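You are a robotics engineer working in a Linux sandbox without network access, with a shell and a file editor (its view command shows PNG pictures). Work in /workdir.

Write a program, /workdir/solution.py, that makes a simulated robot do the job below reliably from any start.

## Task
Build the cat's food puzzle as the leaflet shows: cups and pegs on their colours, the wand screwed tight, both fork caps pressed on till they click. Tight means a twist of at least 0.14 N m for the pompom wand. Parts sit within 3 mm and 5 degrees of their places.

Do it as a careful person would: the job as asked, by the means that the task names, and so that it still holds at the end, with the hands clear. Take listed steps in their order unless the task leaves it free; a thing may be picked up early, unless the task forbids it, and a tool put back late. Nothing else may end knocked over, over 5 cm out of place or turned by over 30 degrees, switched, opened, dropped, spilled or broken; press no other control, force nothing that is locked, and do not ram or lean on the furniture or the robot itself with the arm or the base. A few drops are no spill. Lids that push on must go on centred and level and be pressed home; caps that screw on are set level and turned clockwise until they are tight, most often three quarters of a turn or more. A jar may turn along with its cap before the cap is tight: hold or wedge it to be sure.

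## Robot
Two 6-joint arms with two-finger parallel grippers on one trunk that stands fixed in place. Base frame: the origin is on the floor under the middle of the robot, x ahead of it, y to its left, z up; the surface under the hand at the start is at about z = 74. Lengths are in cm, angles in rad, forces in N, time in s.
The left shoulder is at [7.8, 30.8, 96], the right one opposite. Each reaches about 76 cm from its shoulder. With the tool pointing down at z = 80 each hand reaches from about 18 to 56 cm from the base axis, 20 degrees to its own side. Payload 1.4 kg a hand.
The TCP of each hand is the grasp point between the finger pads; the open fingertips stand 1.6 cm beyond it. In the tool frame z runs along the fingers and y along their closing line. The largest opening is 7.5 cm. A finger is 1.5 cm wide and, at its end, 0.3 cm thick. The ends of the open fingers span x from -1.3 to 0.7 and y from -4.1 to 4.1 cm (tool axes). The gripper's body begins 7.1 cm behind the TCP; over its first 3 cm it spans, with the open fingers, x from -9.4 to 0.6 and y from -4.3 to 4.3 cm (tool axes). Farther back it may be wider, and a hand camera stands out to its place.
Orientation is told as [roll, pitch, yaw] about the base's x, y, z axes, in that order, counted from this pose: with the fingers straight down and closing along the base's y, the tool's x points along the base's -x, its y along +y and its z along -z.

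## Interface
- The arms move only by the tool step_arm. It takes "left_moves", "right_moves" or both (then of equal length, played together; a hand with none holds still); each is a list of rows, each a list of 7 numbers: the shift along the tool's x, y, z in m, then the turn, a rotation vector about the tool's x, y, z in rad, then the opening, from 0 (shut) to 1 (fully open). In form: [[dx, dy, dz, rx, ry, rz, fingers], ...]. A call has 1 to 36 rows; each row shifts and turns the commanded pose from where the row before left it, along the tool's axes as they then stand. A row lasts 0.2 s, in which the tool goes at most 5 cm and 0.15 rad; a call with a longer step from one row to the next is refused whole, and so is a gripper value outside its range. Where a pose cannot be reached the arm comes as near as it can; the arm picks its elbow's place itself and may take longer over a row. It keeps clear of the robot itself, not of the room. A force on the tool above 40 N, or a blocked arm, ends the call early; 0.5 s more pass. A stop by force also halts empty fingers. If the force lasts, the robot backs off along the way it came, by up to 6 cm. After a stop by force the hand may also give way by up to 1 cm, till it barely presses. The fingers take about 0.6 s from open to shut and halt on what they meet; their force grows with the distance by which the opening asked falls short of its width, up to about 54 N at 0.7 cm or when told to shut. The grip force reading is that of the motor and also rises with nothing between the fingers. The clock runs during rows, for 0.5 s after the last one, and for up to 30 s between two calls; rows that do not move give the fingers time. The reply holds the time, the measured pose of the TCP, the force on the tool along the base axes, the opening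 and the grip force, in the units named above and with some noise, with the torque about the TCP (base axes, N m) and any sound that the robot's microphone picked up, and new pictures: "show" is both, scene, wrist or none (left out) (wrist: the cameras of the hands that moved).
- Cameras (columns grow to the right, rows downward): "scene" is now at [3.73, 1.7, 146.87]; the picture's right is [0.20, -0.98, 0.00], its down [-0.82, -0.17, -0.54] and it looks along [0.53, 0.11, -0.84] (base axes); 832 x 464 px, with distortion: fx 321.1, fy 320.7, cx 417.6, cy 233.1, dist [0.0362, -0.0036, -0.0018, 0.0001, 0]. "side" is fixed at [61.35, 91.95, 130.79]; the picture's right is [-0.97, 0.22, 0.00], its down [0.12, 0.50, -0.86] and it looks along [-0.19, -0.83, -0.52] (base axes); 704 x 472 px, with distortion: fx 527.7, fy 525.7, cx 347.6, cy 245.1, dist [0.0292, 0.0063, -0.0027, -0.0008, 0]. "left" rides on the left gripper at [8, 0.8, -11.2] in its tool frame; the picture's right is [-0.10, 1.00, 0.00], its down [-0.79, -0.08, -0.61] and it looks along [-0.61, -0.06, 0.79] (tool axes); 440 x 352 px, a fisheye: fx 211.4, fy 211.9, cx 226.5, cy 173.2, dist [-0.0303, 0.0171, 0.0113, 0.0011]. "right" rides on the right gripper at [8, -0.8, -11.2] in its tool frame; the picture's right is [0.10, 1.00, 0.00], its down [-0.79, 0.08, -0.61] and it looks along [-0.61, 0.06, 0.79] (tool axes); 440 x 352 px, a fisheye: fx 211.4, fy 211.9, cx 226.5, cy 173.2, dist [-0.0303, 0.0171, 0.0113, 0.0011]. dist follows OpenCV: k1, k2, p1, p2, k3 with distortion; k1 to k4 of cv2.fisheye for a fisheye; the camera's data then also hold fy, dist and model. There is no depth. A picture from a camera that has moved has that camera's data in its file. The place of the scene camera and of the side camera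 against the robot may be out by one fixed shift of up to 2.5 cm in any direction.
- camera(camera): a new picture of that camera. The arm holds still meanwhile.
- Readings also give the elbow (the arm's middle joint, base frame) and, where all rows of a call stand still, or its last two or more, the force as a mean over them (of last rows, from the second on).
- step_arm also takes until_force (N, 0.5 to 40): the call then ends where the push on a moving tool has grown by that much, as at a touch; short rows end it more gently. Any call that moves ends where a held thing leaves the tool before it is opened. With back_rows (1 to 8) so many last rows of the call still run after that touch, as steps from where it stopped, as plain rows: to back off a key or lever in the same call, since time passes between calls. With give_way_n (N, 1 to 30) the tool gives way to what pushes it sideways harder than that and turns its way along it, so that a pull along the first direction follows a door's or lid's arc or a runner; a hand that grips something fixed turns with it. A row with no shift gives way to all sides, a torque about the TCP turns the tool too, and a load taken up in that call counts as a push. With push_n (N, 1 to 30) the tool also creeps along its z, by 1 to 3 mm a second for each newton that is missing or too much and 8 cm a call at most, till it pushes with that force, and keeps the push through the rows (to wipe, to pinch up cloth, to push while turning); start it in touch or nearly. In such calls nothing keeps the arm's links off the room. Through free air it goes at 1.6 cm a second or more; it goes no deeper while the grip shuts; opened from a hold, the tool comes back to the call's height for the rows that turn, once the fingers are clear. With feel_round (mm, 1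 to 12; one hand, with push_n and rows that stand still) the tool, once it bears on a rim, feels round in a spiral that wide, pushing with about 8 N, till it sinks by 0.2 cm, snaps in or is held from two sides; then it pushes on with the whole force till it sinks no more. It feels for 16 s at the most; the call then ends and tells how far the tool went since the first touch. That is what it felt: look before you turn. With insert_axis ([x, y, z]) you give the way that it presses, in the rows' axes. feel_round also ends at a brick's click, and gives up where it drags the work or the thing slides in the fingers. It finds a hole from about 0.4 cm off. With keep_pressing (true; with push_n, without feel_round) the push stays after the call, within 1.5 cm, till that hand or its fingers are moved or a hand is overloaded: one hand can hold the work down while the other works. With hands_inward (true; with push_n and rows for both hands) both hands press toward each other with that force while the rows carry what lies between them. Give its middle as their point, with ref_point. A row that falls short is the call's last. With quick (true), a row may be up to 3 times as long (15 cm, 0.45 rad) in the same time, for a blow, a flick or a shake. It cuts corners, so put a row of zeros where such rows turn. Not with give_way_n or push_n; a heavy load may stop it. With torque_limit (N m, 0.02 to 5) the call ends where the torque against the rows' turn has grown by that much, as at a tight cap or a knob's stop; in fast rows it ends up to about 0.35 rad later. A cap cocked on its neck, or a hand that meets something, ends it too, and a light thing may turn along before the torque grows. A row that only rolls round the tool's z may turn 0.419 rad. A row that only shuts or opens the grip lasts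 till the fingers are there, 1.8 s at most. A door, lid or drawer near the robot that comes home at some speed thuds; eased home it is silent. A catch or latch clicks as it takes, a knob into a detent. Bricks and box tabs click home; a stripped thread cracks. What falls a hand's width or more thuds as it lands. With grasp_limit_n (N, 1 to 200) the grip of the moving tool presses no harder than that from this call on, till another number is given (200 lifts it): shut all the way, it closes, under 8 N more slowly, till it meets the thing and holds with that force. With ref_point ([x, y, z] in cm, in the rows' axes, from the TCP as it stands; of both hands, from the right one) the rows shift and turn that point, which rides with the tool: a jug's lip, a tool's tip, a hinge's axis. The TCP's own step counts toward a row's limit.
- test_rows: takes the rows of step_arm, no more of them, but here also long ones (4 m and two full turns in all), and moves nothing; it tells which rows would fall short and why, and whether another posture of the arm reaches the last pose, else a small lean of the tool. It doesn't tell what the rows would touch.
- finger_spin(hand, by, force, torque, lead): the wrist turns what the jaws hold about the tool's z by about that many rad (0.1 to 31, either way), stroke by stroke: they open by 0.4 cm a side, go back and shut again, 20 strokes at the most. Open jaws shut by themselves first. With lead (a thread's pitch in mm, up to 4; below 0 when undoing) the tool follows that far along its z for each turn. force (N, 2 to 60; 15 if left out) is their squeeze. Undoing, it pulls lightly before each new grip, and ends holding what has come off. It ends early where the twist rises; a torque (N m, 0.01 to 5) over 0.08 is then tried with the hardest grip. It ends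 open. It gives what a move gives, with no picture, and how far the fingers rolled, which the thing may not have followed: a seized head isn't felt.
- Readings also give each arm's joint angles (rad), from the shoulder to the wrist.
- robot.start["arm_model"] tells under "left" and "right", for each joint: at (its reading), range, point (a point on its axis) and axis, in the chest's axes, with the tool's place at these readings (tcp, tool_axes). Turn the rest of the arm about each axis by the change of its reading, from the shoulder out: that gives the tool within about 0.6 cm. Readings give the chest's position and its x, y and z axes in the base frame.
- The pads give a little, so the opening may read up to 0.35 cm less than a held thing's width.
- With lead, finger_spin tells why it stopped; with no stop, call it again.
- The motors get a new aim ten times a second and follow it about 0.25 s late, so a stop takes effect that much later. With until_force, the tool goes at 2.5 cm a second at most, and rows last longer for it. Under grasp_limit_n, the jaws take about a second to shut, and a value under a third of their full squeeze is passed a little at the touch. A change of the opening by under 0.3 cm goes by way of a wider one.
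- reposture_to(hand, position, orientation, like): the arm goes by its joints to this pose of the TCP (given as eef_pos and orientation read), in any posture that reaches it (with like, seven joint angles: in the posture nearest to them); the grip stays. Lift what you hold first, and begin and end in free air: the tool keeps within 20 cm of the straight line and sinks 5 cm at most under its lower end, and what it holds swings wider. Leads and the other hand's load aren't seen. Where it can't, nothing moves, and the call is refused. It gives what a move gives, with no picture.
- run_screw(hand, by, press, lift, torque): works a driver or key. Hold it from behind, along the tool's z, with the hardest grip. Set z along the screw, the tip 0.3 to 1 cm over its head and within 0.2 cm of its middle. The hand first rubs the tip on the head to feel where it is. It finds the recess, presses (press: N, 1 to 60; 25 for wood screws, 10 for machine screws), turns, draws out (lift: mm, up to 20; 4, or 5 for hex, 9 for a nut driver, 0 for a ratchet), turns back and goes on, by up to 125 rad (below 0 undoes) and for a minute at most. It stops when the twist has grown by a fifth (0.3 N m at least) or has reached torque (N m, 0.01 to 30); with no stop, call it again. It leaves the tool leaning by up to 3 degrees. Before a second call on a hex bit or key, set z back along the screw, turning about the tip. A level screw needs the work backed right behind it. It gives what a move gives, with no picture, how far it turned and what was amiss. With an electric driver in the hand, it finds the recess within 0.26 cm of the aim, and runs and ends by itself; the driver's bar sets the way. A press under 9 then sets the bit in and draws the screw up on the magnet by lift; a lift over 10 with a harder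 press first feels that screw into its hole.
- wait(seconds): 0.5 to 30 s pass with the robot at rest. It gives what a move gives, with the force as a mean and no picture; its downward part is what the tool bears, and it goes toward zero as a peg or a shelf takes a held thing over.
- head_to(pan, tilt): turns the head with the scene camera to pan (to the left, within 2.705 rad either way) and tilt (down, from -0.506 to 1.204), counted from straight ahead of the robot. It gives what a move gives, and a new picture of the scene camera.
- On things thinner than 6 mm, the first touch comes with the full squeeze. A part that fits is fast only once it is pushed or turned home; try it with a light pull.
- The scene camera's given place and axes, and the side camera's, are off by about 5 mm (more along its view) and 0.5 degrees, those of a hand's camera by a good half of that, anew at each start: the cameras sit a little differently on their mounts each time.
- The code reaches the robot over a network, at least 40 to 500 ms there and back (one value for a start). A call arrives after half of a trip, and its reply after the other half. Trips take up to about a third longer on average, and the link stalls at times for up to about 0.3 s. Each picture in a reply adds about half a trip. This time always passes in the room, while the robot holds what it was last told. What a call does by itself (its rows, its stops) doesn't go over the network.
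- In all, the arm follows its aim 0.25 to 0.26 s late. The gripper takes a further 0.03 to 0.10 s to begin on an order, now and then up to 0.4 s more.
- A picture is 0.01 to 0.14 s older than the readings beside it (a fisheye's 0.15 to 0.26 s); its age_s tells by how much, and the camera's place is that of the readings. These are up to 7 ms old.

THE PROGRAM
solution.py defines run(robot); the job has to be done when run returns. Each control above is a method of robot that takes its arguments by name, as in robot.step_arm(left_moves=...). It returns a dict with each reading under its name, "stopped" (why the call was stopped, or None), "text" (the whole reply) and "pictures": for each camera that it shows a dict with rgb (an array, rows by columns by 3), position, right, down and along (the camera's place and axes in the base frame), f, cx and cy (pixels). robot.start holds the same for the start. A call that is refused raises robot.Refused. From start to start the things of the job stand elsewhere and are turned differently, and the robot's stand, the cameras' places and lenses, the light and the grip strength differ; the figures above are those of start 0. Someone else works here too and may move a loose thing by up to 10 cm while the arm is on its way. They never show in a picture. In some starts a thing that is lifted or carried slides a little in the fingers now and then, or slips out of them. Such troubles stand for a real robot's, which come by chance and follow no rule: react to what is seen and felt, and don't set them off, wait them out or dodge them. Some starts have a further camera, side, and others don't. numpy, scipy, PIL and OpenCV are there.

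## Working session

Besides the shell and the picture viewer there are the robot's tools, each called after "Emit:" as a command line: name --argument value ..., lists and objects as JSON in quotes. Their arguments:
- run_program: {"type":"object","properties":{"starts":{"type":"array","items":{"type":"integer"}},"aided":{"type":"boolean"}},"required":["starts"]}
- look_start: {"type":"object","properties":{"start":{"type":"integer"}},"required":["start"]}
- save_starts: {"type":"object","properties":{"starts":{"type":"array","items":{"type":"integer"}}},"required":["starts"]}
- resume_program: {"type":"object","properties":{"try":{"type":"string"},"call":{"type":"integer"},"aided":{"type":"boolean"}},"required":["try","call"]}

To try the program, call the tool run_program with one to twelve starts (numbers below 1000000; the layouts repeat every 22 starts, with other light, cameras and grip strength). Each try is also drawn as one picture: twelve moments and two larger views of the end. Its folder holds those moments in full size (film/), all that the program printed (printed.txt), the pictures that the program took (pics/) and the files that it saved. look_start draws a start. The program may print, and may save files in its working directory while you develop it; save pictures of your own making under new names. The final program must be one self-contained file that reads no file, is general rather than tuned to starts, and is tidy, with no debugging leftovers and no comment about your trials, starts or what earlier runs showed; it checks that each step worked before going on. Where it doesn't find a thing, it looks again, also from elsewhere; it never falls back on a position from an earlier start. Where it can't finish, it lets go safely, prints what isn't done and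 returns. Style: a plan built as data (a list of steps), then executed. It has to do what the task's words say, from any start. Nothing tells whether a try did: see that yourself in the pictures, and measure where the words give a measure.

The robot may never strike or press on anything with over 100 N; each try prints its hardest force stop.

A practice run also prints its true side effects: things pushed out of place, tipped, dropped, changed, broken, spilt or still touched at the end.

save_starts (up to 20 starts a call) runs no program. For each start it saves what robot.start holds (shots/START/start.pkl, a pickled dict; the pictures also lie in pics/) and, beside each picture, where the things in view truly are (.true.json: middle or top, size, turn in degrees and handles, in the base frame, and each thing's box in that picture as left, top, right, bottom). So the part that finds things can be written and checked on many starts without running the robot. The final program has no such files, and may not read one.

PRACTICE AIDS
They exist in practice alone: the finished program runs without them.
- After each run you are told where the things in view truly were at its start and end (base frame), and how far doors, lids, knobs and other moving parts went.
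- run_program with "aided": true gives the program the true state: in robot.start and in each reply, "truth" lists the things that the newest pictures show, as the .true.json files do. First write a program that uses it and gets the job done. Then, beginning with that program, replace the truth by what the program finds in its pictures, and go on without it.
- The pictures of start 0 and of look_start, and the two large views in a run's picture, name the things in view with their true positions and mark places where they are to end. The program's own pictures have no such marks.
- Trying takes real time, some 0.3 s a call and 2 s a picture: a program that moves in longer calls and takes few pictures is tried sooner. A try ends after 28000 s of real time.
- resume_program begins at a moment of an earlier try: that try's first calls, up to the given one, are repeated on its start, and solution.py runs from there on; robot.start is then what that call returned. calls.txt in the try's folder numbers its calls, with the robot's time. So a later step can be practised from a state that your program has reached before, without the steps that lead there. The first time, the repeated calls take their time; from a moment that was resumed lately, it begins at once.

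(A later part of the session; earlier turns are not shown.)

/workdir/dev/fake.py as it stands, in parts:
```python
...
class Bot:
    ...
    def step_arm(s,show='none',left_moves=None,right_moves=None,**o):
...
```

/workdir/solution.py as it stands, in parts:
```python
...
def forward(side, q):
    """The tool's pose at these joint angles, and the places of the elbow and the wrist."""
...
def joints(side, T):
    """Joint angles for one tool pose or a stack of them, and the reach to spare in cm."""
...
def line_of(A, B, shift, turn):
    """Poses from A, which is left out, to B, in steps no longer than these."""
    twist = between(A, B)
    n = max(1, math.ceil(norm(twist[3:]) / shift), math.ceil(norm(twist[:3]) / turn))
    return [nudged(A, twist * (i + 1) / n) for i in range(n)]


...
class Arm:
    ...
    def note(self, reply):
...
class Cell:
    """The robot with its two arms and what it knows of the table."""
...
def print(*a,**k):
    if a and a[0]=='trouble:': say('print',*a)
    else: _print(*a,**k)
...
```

```bash
cd /workdir && sed -n 259,280p runs/038_start105/calls.txt; ls runs/038_start105/lk runs/038_start105/st| tr '\n' ' ' | cut -c1-1500; cat src/e_find.py
```

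```text
259 699.6 s step_arm
260 715.0 s step_arm
261 723.0 s step_arm
262 724.3 s step_arm
263 726.0 s step_arm
264 726.9 s step_arm
265 728.8 s step_arm
266 729.9 s step_arm
267 731.0 s step_arm
268 732.3 s step_arm
269 733.4 s step_arm
270 735.1 s step_arm
271 762.8 s step_arm
272 765.1 s step_arm
273 767.2 s step_arm
274 769.0 s step_arm
275 770.5 s step_arm
276 771.4 s reposture_to
277 777.3 s step_arm
278 778.5 s head_to
279 787.2 s step_arm
280 790.5 s step_arm
runs/038_start105/lk: 0021.pkl 0021.views 0031.pkl 0031.views 0035.pkl 0035.views 0041.pkl 0041.views 0090.pkl 0090.views 0093.pkl 0093.views 0105.pkl 0105.views 0108.pkl 0108.views 0120.pkl 0120.views 0122.pkl 0122.views 0131.pkl 0131.views 0134.pkl 0134.views 0143.pkl 0143.views 0144.pkl 0144.views 0157.pkl 0157.views 0160.pkl 0160.views 0169.pkl 0169.views 0173.pkl 0173.views 0175.pkl 0175.views 0185.pkl 0185.views 0188.pkl 0188.views 0203.pkl 0203.views 0206.pkl 0206.views 0218.pkl 0218.views 0221.pkl 0221.views 0233.pkl 0233.views 0235.pkl 0235.views 0244.pkl 0244.views 0247.pkl 0247.views 0259.pkl 0259.views 0262.pkl 0262.views 0309.ff 0309.pkl 0309.views 0312.pkl 0312.views 0320.pkl 0320.views 0323.pkl 0323.views 0334.pkl 0334.views 0335.pkl 0335.views 0350.pkl 0350.views 0353.pkl 0353.views 0365.pkl 0365.views 0369.pkl 0369.views 0380.pkl 0380.views 0381.pkl 0381.views 0383.pkl 0383.views 0397.pkl 0397.views 0403.ff 0403.pkl 0403.views 0470.pkl 0470.views 0481.pkl 0481.views 0484.pkl 0484.views 0494.pkl 0494.views 0496.pkl 0496.views 0510.pkl 0510.views 0513.pkl 0513.views 0537.pkl 0537.views 0540.pkl 0540.views 0551.pkl 0551.views 0555.pkl 0555.views 0566.pkl 0566.views 0567.pkl 0567.views 0569.pkl 0569.views 0581.pkl 0581.views 0585.pkl 0585.views 0593.pkl 0593.views 0596.pkl 0596.views 0606.pkl 0606.views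 0607.pkl 0607.views 0617.pkl 0617.views 0621.pkl 0621.views 0635.pkl 0635.views 0636.pkl 0636.views 0647.pkl 0647.views 0650.pkl 0650.views 0663.pkl 0663.views 06
# ----------------------------------------------------------------------------- finding things

ROUND = ("wand", "short peg", "tall peg", "cup", "lid")
CELL = 0.3
AREA = np.stack(np.meshgrid(np.arange(17, 86, CELL), np.arange(-64, 76, CELL), indexing="ij"), -1)
LEVELS = TABLE + np.array([0, HOLDER_TOP, BOARD_TOP])


def upright(T):
    return T[2, 2] > 0.95


def standing(kind, x, y, yaw=0.0):
    return at(x, y, TABLE - SHAPES[kind].corners[:, 2].min(), yaw)


def blobs(view, colour, radius, height, things):
    """Points at a height over the table where a patch of this colour and about this radius shows that the things don't explain.

    Each comes with its strength, the strongest first."""
    points = np.dstack([AREA, np.full(AREA.shape[:2], TABLE + height)])
    pixels = view.project(points)
    tones = view.sample(pixels, view.tones, cv2.INTER_LINEAR)
    shown = (view.shows(pixels) & ((points - view.eye) @ view.T[:3, 2] > 0))[::2, ::2]
    things, hit, due = things + view.hands, np.full(shown.shape, -1), np.zeros(shown.shape + (3,))
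    _, hit[shown], due[shown] = cast(view.eye, unit(points[::2, ::2][shown] - view.eye), things, 0.6)
    bare = shown & (hit < 0) & (abs(AREA[::2, ::2] - (50, 8)) < (26, 52)).all(-1)
    if not bare.any():
        return []
    light, wanted = np.median((tones[::2, ::2] - tone(due))[bare], 0), tone(np.array(COLOURS[colour])) - tone(due)
    blind = ~shown | (np.linalg.norm(wanted, axis=-1) < 0.15) | np.array([t.vague or t.kind == "leaflet" for t in things] + [False])[hit]
    blind = cv2.dilate(np.uint8(blind), np.ones((3, 3)))
    due, wanted, blind = (cv2.resize(a, tones.shape[1::-1], interpolation=cv2.INTER_NEAREST) for a in (tone(due), wanted, blind))
    seen = tones - light - due
    along = np.sum(seen * unit(wanted), -1)
    like = np.clip(along / (np.linalg.norm(wanted, axis=-1) + 1e-6), 0, 1) * np.clip(along / (np.linalg.norm(seen, axis=-1) + 0.02), 0, 1) ** 6
    like = np.float32(like * (blind == 0))
    stands_out = cv2.GaussianBlur(like, (0, 0), 0.6 * radius / CELL) - cv2.GaussianBlur(like, (0, 0), 1.3 * radius / CELL)
    peaks = (stands_out == cv2.dilate(stands_out, np.ones((9, 9)))) & (stands_out > 0.02)
    return sorted(zip(stands_out[peaks], points[peaks]), key=lambda entry: -entry[0])


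def mark_of(part):
    """What a part is spotted by: a colour, the radius of its patch, and the patch's middle on the part."""
    if part.kind == "wand":
        return "pink", 1.4, part.shape.solids[-1].middle
    return part.colour, min(2.6, 0.7 * part.shape.radius), part.shape.middle


def sightings(view, part, things, near=None, within=np.inf):
    """Points on the table, the board or the holder where a part may be, with their strengths. Those near a given point come first."""
    things, found = [t for t in things if t is not part], []
    for strength, point in blobs(view, *mark_of(part)[:2], 1.2, things)[:25]:
        ray = unit(point - view.eye)
        ground = view.eye + ray * cast(view.eye, ray[None], [t for t in things if t.kind in World.SLOTS])[0][0]
        point = view.on_level(view.project(point), ground[2] + 1.2)
        off = 0.0 if near is None else norm((point - near)[:2])
        if off < within and np.hypot(point[0] - 6, abs(point[1]) - 30) < 84:
            found.append((strength / (1 + off / 25), point))
    return sorted(found, key=lambda entry: -entry[0])


def pivoted(spread, lever):
    """Twists of a pose that turn it about the point which lies by lever behind its origin."""
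    return np.r_[spread[:3], spread[3:] + np.cross(spread[:3].T, lever).T]


def best_pose(views, thing, things, guesses, spread, tries=60, keep=3, pivot=np.zeros(3), doubt=3):
    """Tries out guesses of a thing's pose, each within its spread, and fits the likeliest. Returns the best score and pose."""
    probe, rough, fitted = Thing(thing.kind, thing.shape, thing.colour), [], [(0.0, None)]
    things = [t for t in things if t is not thing]
    for guess in guesses:
        probe.T, about = guess, apply(guess, pivot)
        weights, score = seek([outline(view, probe, things) for view in views], about, spread, tries, 3)
        twist = spread @ weights
        rough.append((score, shifted(turned(guess, twist[:3], about), twist[3:])))
    for _, probe.T in sorted(rough, key=lambda entry: -entry[0])[:keep]:
        fit(views, probe, things, pivoted(spread, -probe.T[:3, :3] @ pivot), (3, 2))
        fitted.append((shown_well(views, probe, things, doubt), probe.T))
    return max(fitted, key=lambda entry: entry[0])


def find_standing(view, part, things, near=None, within=14.0):
    """Looks for a part that stands on the table. Returns the best score and pose."""
    found, height = [(0.0, None)], apply(standing(part.kind, 0, 0), mark_of(part)[2])[2]
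    seen = sightings(view, part, things, near, np.inf if near is None else within)
    for point in [point for strength, point in seen if strength > 0.04 and point[2] < TABLE + 1.5][:12 if part.kind in ROUND else 6]:
        place = view.on_level(view.project(point), height)[:2]
        guesses = [standing(part.kind, *place, k * math.pi / 8) for k in range(1 if part.kind in ROUND else 8)]
        found.append(best_pose([view], part, things, guesses, level_freedom(0.22 * part.shape.radius, 0.15), keep=4))
        if found[-1][0] > 0.65:
            break
    return max(found, key=lambda entry: entry[0])


def tumbles(kind):
    """Ways in which a part may have come to lie."""
    if kind in ROUND:
        leans = [ry(a * DEG) for a in range(0, 181, 30)]
    else:
        ups = [up for up in itertools.product((-1, 0, 1), repeat=3) if up[:2] > (0, 0)]
        leans = [np.eye(3), DOWN] + [rot(aligning(np.array(up), UP)) for up in ups]
    return [rz(yaw * DEG) @ R for R in leans for yaw in range(0, 360 if abs(R[2, 2]) < 0.99 else 1 if kind in ROUND else 180, 30)]


def come_to_rest(part, T, things):
    """A measured pose, made level and set on the ground if it nearly is so, or if nothing is there to prop the part up."""
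    if part.kind == "drum":
        T = max((T @ pose(rx(k * 60 * DEG)) for k in range(6)), key=lambda spun: spun[2, 2])
    points = apply(T, np.concatenate([solid.points for solid in part.shape.solids]))
    alone = all(t is part or t.shape.distance(apply(inv(t.T), points)).min() > 0.7 for t in things)
    axis = T[:3, abs(T[2, :3]).argmax()] * np.sign(T[2, abs(T[2, :3]).argmax()])
    if angle(axis, UP) < (28 if alone and (part.kind != "lid" or T[2, 2] > 0.8) else 7) * DEG:
        T = turned(T, aligning(axis, UP), apply(T, part.shape.middle))
    above = apply(T, part.shape.corners)[:, 2].min() - LEVELS[:1 if alone else 3]
    return raised(T, -above[abs(above).argmin()]) if alone or abs(above).min() < 0.4 or above[0] < 0 else T


def ground_under(point, things):
    """The level of the table, or of the board or the holder, under a point."""
    return TABLE + 50 - cast(np.r_[point[:2], TABLE + 50], -UP[None], [t for t in things if t.kind in World.SLOTS])[0][0]


def find_fallen(views, points, part, things):
    """Looks for a part in any pose, in two pictures that show it at these points. Returns the best score and pose.

    Poses in which it lies flat on the ground are likelier than others, and those deep in the board or the holder can't be."""
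    def on_ground(T, floating):
        depth = ground_under(apply(T, part.shape.middle), things) - apply(T, part.shape.corners)[:, 2].min()
        return raised(T, max(0.0, depth) if floating else depth)

    across = [np.eye(3) - np.outer(ray, ray) for ray in (unit(point - view.eye) for view, point in zip(views, points))]
    middle = np.linalg.solve(sum(across) + 0.02 * np.eye(3), sum(A @ view.eye for A, view in zip(across, views)) + 0.02 * points[0])
    mark, size, found = mark_of(part)[2], 0.15 + 0.1 * part.shape.radius, [(0.0, None)]
    things = [t for t in things if t is not part and norm(t.middle - middle) < t.shape.radius + 14]
    loose = [on_ground(pose(R, middle - R @ mark), True) for R in tumbles(part.kind)]
    shifts = np.r_[[(0, 0)], circle(2.5, 6) if part.kind == "fork" else np.zeros((0, 2))]
    flat = [on_ground(pose(R, np.r_[points[0][:2] + shift, 0] - R @ mark), False) for R in tumbles(part.kind) for shift in shifts
            if abs(R[2]).max() > 0.99]
    for guesses, spread, bonus in ((flat, level_freedom(1.5 * size, 0.15, 0.12), 0.05), (loose, np.diag([0.14] * 3 + [size] * 3), 0.0)):
        score, T = best_pose(views, part, things, guesses, spread, 150, 12, mark, 15)
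        if T is not None:
            flips = [T @ turned(np.eye(4), math.pi * axis, part.shape.middle) for axis in np.r_[np.zeros((1, 3)), np.eye(3)[:2]]]
            score, T = max((score, T), best_pose(views, part, things, flips, spread / 2, 600, 3, mark, 15), key=lambda entry: entry[0])
            middle = apply(T, part.shape.middle)
            found.append((score + bonus - 0.3 * np.clip(ground_under(middle, things) - middle[2], 0, 1), T))
    score, T = max(found, key=lambda entry: entry[0])
    return score, None if T is None else come_to_rest(part, T, things)


HOLLOW = 0.15
MOUTHS = {"cap": np.array([(x, y, 0) for x in np.linspace(-0.5, 0.5, 9) for y in np.linspace(-1.6, 1.6, 9)]),
          "cup": np.array([(*p, 3.0) for r in (0.4, 0.9, 1.3, 1.6, 1.8) for p in circle(r, 16)])}


def hollowness(view, part, T, things):
    """How unevenly a picture is shaded where a part at this pose has its mouth; not a number if that side doesn't show."""
    local = MOUTHS[part.kind]
    points = apply(T, local)
    pixels, sight = view.project(points), points - view.eye
    hindrances = [t for t in things if t is not part] + view.hands
    shown = view.shows(pixels) & (cast(view.eye, unit(sight), hindrances, 0.25)[0] > np.linalg.norm(sight, axis=1) - 0.3)
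    if shown.mean() < 0.8 or unit(sight.mean(0)) @ unit(apply(T, part.shape.middle) - points.mean(0)) < 0.38:
        return np.nan
    shade, slope = view.sample(pixels[shown], view.tones, cv2.INTER_LINEAR)[:, 2], np.c_[local[shown, :2], np.ones(shown.sum())]
    return 1.3 * np.std(shade - slope @ np.linalg.lstsq(slope, shade, rcond=None)[0])


def find_mouth(views, part, T, things):
    """Turns the pose of a hollow part over so that its mouth is on the side where a picture shows it, or else on one that none shows."""
    overturns = [turned(np.eye(4), np.array([0, a * DEG, 0]), part.shape.middle) for a in range(0, 360, 90 if part.kind == "cap" else 180)]
    marks = np.full(len(overturns), np.nan)
    for view in views:
        score, seen = best_pose([view], part, things, [T], np.diag([0.03] * 3 + [0.2] * 3), 300)
        if score > 0.4:
            marks = np.fmax(marks, [hollowness(view, part, seen @ M, things) for M in overturns])
        if np.any(marks > HOLLOW):
            break
    poses = T @ np.array(overturns)
    return poses[np.where(np.isnan(marks), HOLLOW - 0.01 + 0.01 * poses[:, 2, 2], marks).argmax()]


def find_base(view, base, parts):
    """Looks for the board or the holder, with the larger parts that stand on it. Returns the best score and pose."""
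    solids = base.shape.solids + [Solid(apply(p.local, p.shape.solids[0].corners), p.colour) for p in parts
                                  if p.carrier is base and p.kind in ("fence", "fork", "drum", "cup")]
    probe, found, view = Thing(base.kind, Shape(solids, base.shape.patches), base.colour), [(0.0, None)], copy.copy(view)
    places, view.hands = [point[:2] for _, point in blobs(view, base.colour, 9, 2, []) if abs(point[1]) < 60], []
    for place in places[:6]:
        guesses = [at(*place, TABLE, yaw) for yaw in np.arange(0, 2 * math.pi, 12 * DEG)]
        spread = np.c_[level_freedom(2, 0.07)[:, :3], np.r_[0, 0, 0, 1.5 * unit(guesses[0][:3, 3] - view.eye)]]
        score, T = best_pose([view], probe, [], guesses, spread, 150)
        if T is not None:
            guesses = [at(T[0, 3], T[1, 3], TABLE, heading(T) + k * math.pi / 2) for k in range(4)]
            found += [(score, T), best_pose([view], probe, [], guesses, spread * [1, 2, 2, 1], 2000)]
        if max(score for score, _ in found) > 0.65:
            break
    score, T = max(found, key=lambda entry: entry[0])
    return score, None if T is None else at(T[0, 3], T[1, 3], TABLE, heading(T))


def find_leaflet(view, leaflet, things):
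    guesses = [at(x, y, TABLE) for x in range(58, 86, 6) for y in range(-24, 41, 8)]
    return best_pose([view], leaflet, things, guesses, level_freedom(3, 0.1), 150)
```

```bash
cd /workdir && cat mk.sh; cat > dev/x20.py <<'EOF'
def run(robot):
    np.set_printoptions(precision=2,suppress=True,linewidth=200)
    cell=Cell(robot); arm=cell.arms['left']
    def go(q,pace=3.5,still=2):
        T=forward('left',np.array(q)); T=T[0]
        aims=[arm.aim]; q0=joints('left',arm.aim)[0]
        for qq in np.linspace(q0,q,2+int(abs(q-q0).max()/0.035))[1:]:
            aims+=line_of(aims[-1],forward('left',qq)[0],4.8,.14)
        aims=aims[::2][:-1]+[aims[-1]] if pace>3 else aims
        a2=[aims[0]]
        for A in aims[1:]: a2+=line_of(a2[-1],A,4.8,.14)
        rows=arm.rows(a2+[a2[-1]]*still)
        for i in range(0,len(rows),36):
            r=robot.step_arm(left_moves=rows[i:i+36]); arm.note(r)
            if r['stopped']: break
        arm.aim=arm.told if r['stopped'] else T
        odd=[l for l in r['text'].split('\n') if 'stopped' in l or 'reach' in l or 'short' in l]
        print(np.array(q),'sp %.2f'%joints('left',T)[1],'q',arm.q,'F',arm.force,'d',(arm.told-T)[:3,3],odd)
    go([-.39,.9,.9,.5,1.53,0])
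    for q2 in (.7,.6,.55,.5,.47,.44,.41,.38,.35,.31,.27):
        go([-.39,1.39-(q2-.41)/2,q2,.31-(q2-.41)/2,1.53,0],1)
    go([-.39,.9,.9,.5,1.53,0])
    go([-.39,1.28,.41,.31,1.53,0]); go([-.39,1.39,.41,.31,1.53,0]); go([-.39,1.45,.47,.22,1.53,0],1)
    go([-.39,.9,.9,.5,1.53,0])
    go([-.39,1.24,.5,.28,1.53,0]); go([-.39,1.35,.5,.28,1.53,0]); go([-.39,1.45,.5,.22,1.53,0],1)
EOF
cat src/[a-j]_*.py dev/x20.py > solution.py
```

```text
#!/bin/sh
# usage: mk.sh final | mk.sh [-s state.pkl] [python statements...]
cd /workdir
if [ "$1" = "final" ]; then cat src/[a-j]_*.py > solution.py; else
S=""; if [ "$1" = "-s" ]; then S=$2; shift 2; fi
cat src/[a-j]_*.py dev/hook.py dev/traces.py > solution.py
if [ -n "$S" ]; then python3 -c "import base64;print('BLOB=%r'%base64.b64encode(open('$S','rb').read()))" >> solution.py; fi
for x in "$@"; do echo "$x" >> solution.py; done; fi
python3 -c "exec(open('solution.py').read(),{})"
```

Emit:
run_program --starts '[104]'

```text
start 104: the program ran to its end; ended at 38 s after 20 calls; force stops 6, the hardest at 53 N; side effects: none; picture: runs/039_start104/film.png
truly, at the start (base frame, cm): puzzle board middle [51.8, 6.9, 75.6], turned 5.0 degrees; treat cup middle [46.3, 31.0, 75.5], turned 101.0 degrees; cup lid middle [45.0, 40.0, 75.5], turned 52.0 degrees; treat cup middle [34.2, 25.9, 75.5], turned 127.0 degrees; cup lid middle [47.2, 56.0, 75.5], turned 99.0 degrees; treat cup middle [48.4, 64.0, 75.5], turned -105.0 degrees; cup lid middle [36.4, 42.8, 75.5], turned 123.0 degrees; wavy fence middle [43.0, -12.4, 76.6], turned -109.0 degrees; wavy fence middle [41.7, -16.2, 76.6], turned -109.0 degrees; wavy fence middle [40.4, -19.9, 76.6], turned -109.0 degrees; tall peg middle [54.5, -18.8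, 77.9], turned -109.0 degrees; tall peg middle [51.0, -15.2, 77.9], turned -109.0 degrees; tall peg middle [48.0, -23.9, 77.9], turned -109.0 degrees; short peg middle [68.0, -12.4, 76.2], turned -71.0 degrees; short peg middle [44.5, -39.5, 74.8], turned -19.0 degrees; drum fork middle [38.7, -24.7, 78.1], turned -109.0 degrees
truly, at the end (base frame, cm): puzzle board middle [51.8, 6.9, 75.6], turned 5.0 degrees; treat cup middle [46.3, 31.0, 75.5], turned 101.0 degrees; cup lid middle [45.0, 40.0, 75.5], turned 52.0 degrees; treat cup middle [34.2, 25.9, 75.5], turned 127.0 degrees; cup lid middle [47.2, 56.0, 75.5], turned 99.0 degrees; treat cup middle [48.4, 64.0, 75.5], turned -105.0 degrees; cup lid middle [36.4, 42.8, 75.5], turned 123.0 degrees; wavy fence middle [43.0, -12.4, 76.6], turned -109.0 degrees; wavy fence middle [41.7, -16.2, 76.6], turned -109.0 degrees; wavy fence middle [40.4, -19.9, 76.6], turned -109.0 degrees; tall peg middle [54.5, -18.8, 77.9], turned -109.0 degrees; tall peg middle [51.0, -15.2, 77.9], turned -109.0 degrees; tall peg middle [48.0, -23.9, 77.9], turned -109.0 degrees; short peg middle [68.0, -12.4, 76.2], turned -71.0 degrees; short peg middle [44.5, -39.5, 74.8], turned -19.0 degrees; drum fork middle [38.7, -24.7, 78.1], turned -109.0 degrees
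 0.41  0.31  1.53  0.  ] sp 0.19 q [-0.39  1.38  0.48  0.3   1.53  0.  ] F [-24.46 -11.09  -0.88] d [-0.98 -0.42 -2.57] ['stopped in row 5 (left hand): the force on the tool passed its limit at 40 N (the readings are from after the stop); the commanded pose is now the measured one']
[-0.39  1.4   0.38  0.32  1.53  0.  ] sp 0.13 q [-0.39  1.39  0.5   0.3   1.53  0.  ] F [-42.88 -16.61  -0.16] d [-1.43 -0.55 -3.71] ['stopped in row 5 (left hand): the force on the tool passed its limit at 40 N (the readings are from after the stop); the commanded pose is now the measured one']
[-0.39  1.42  0.35  0.34  1.53  0.  ] sp 0.08 q [-0.39  1.38  0.5   0.28  1.53  0.  ] F [3.2 1.8 1.1] d [-1.15 -0.4  -2.93] ['stopped in row 5 (left hand): the force on the tool passed its limit at 40 N (the readings are from after the stop); the commanded pose is now the measured one']
[-0.39  1.44  0.31  0.36  1.53  0.  ] sp 0.03 q [-0.39  1.39  0.55  0.26  1.56 -0.01] F [ 2.8  2.1 -0.3] d [-1.77 -0.49 -4.92] ['stopped in row 4 (left hand): the force on the tool passed its limit at 53 N (the readings are from after the stop); the commanded pose is now the measured one']
[-0.39  1.46  0.27  0.38  1.53  0.  ] sp 0.01 q [-0.39  1.44  0.5   0.33  1.56 -0.02] F [-4.2 -2.1 -3.1] d [-2.74 -0.94 -7.11] ['stopped in row 5 (left hand): the force on the tool passed its limit at 40 N (the readings are from after the stop); the commanded pose is now the measured one']
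[-0.39  0.9   0.9   0.5   1.53  0.  ] sp 2.78 q [-0.39  0.85  0.96  0.45  1.52  0.01] F [1.72 0.36 0.07] d [-0.03 -0.11  1.21] []
[-0.39  1.28  0.41  0.31  1.53  0.  ] sp 0.19 q [-0.39  1.18  0.59  0.2   1.52  0.01] F [-2.04 -0.64 -0.58] d [-0.23 -0.13  1.04] []
[-0.39  1.39  0.41  0.31  1.53  0.  ] sp 0.19 q [-0.39  1.33  0.5   0.24  1.52  0.01] F [-3.8  -1.52 -0.03] d [0.27 0.36 1.48] []
[-0.39  1.45  0.47  0.22  1.53  0.  ] sp 0.34 q [-0.39  1.4   0.55  0.16  1.52  0.01] F [ 2.43  1.01 -0.64] d [0.17 0.08 1.05] []
[-0.39  0.9   0.9   0.5   1.53  0.  ] sp 2.78 q [-0.39  0.85  0.97  0.44  1.52  0.  ] F [1.89 0.72 0.33] d [-0.06  0.14  1.32] []
[-0.39  1.24  0.5   0.28  1.53  0.  ] sp 0.43 q [-0.39  1.15  0.65  0.18  1.52  0.  ] F [-3.11 -0.87 -0.14] d [-0.35 -0.    1.45] []
[-0.39  1.35  0.5   0.28  1.53  0.  ] sp 0.43 q [-0.39  1.27  0.63  0.18  1.52  0.  ] F [-1.15 -0.44 -0.2 ] d [ 0.03 -0.01  1.22] []
[-0.39  1.45  0.5   0.22  1.53  0.  ] sp 0.43 q [-0.39  1.39  0.6   0.14  1.52  0.01] F [-1.13 -0.16 -0.32] d [0.26 0.11 1.37] []
```

```bash
cd /workdir && ./mk.sh final; cut -c1-210 runs/039_start104/printed.txt
```

```text
[-0.39  0.9   0.9   0.5   1.53  0.  ] sp 2.78 q [-0.39  0.89  0.91  0.5   1.53  0.  ] F [-1.65 -0.6  -0.46] d [-0.12 -0.11  0.18] []
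[-0.39  1.24  0.7   0.17  1.53  0.  ] sp 1.36 q [-0.39  1.24  0.71  0.16  1.53  0.  ] F [-0.11 -0.13  0.66] d [-0.06  0.04  0.19] []
[-0.39  1.29  0.6   0.21  1.53  0.  ] sp 0.83 q [-0.39  1.29  0.61  0.2   1.53  0.  ] F [-3.75 -1.61  0.65] d [0.06 0.06 0.28] []
[-0.39  1.32  0.55  0.24  1.53  0.  ] sp 0.62 q [-0.39  1.31  0.56  0.23  1.53  0.  ] F [-3.43 -1.16  0.5 ] d [ 0.08 -0.03  0.26] []
[-0.39  1.34  0.5   0.27  1.53  0.  ] sp 0.43 q [-0.39  1.34  0.51  0.25  1.53  0.  ] F [-3.31 -1.3   0.39] d [0.12 0.04 0.3 ] []
[-0.39  1.36  0.47  0.28  1.53  0.  ] sp 0.34 q [-0.39  1.36  0.49  0.27  1.53  0.  ] F [-6.99 -2.63 -0.21] d [-0.09 -0.07 -0.39] []
[-0.39  1.38  0.44  0.29  1.53  0.  ] sp 0.26 q [-0.39  1.39  0.49  0.3   1.53  0.  ] F [-27.99 -11.23  -1.6 ] d [-1.18 -0.49 -3.47] ['stopped in row 3 (left hand): the force on the tool passed its limit at 40 
[-0.39  1.39  0.41  0.31  1.53  0.  ] sp 0.19 q [-0.39  1.38  0.48  0.3   1.53  0.  ] F [-24.46 -11.09  -0.88] d [-0.98 -0.42 -2.57] ['stopped in row 5 (left hand): the force on the tool passed its limit at 40 
[-0.39  1.4   0.38  0.32  1.53  0.  ] sp 0.13 q [-0.39  1.39  0.5   0.3   1.53  0.  ] F [-42.88 -16.61  -0.16] d [-1.43 -0.55 -3.71] ['stopped in row 5 (left hand): the force on the tool passed its limit at 40 
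[-0.39  1.42  0.35  0.34  1.53  0.  ] sp 0.08 q [-0.39  1.38  0.5   0.28  1.53  0.  ] F [3.2 1.8 1.1] d [-1.15 -0.4  -2.93] ['stopped in row 5 (left hand): the force on the tool passed its limit at 40 N (the re
[-0.39  1.44  0.31  0.36  1.53  0.  ] sp 0.03 q [-0.39  1.39  0.55  0.26  1.56 -0.01] F [ 2.8  2.1 -0.3] d [-1.77 -0.49 -4.92] ['stopped in row 4 (left hand): the force on the tool passed its limit at 53 N (the
[-0.39  1.46  0.27  0.38  1.53  0.  ] sp 0.01 q [-0.39  1.44  0.5   0.33  1.56 -0.02] F [-4.2 -2.1 -3.1] d [-2.74 -0.94 -7.11] ['stopped in row 5 (left hand): the force on the tool passed its limit at 40 N (the
[-0.39  0.9   0.9   0.5   1.53  0.  ] sp 2.78 q [-0.39  0.85  0.96  0.45  1.52  0.01] F [1.72 0.36 0.07] d [-0.03 -0.11  1.21] []
[-0.39  1.28  0.41  0.31  1.53  0.  ] sp 0.19 q [-0.39  1.18  0.59  0.2   1.52  0.01] F [-2.04 -0.64 -0.58] d [-0.23 -0.13  1.04] []
[-0.39  1.39  0.41  0.31  1.53  0.  ] sp 0.19 q [-0.39  1.33  0.5   0.24  1.52  0.01] F [-3.8  -1.52 -0.03] d [0.27 0.36 1.48] []
[-0.39  1.45  0.47  0.22  1.53  0.  ] sp 0.34 q [-0.39  1.4   0.55  0.16  1.52  0.01] F [ 2.43  1.01 -0.64] d [0.17 0.08 1.05] []
[-0.39  0.9   0.9   0.5   1.53  0.  ] sp 2.78 q [-0.39  0.85  0.97  0.44  1.52  0.  ] F [1.89 0.72 0.33] d [-0.06  0.14  1.32] []
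[-0.39  1.24  0.5   0.28  1.53  0.  ] sp 0.43 q [-0.39  1.15  0.65  0.18  1.52  0.  ] F [-3.11 -0.87 -0.14] d [-0.35 -0.    1.45] []
[-0.39  1.35  0.5   0.28  1.53  0.  ] sp 0.43 q [-0.39  1.27  0.63  0.18  1.52  0.  ] F [-1.15 -0.44 -0.2 ] d [ 0.03 -0.01  1.22] []
[-0.39  1.45  0.5   0.22  1.53  0.  ] sp 0.43 q [-0.39  1.39  0.6   0.14  1.52  0.01] F [-1.13 -0.16 -0.32] d [0.26 0.11 1.37] []
```

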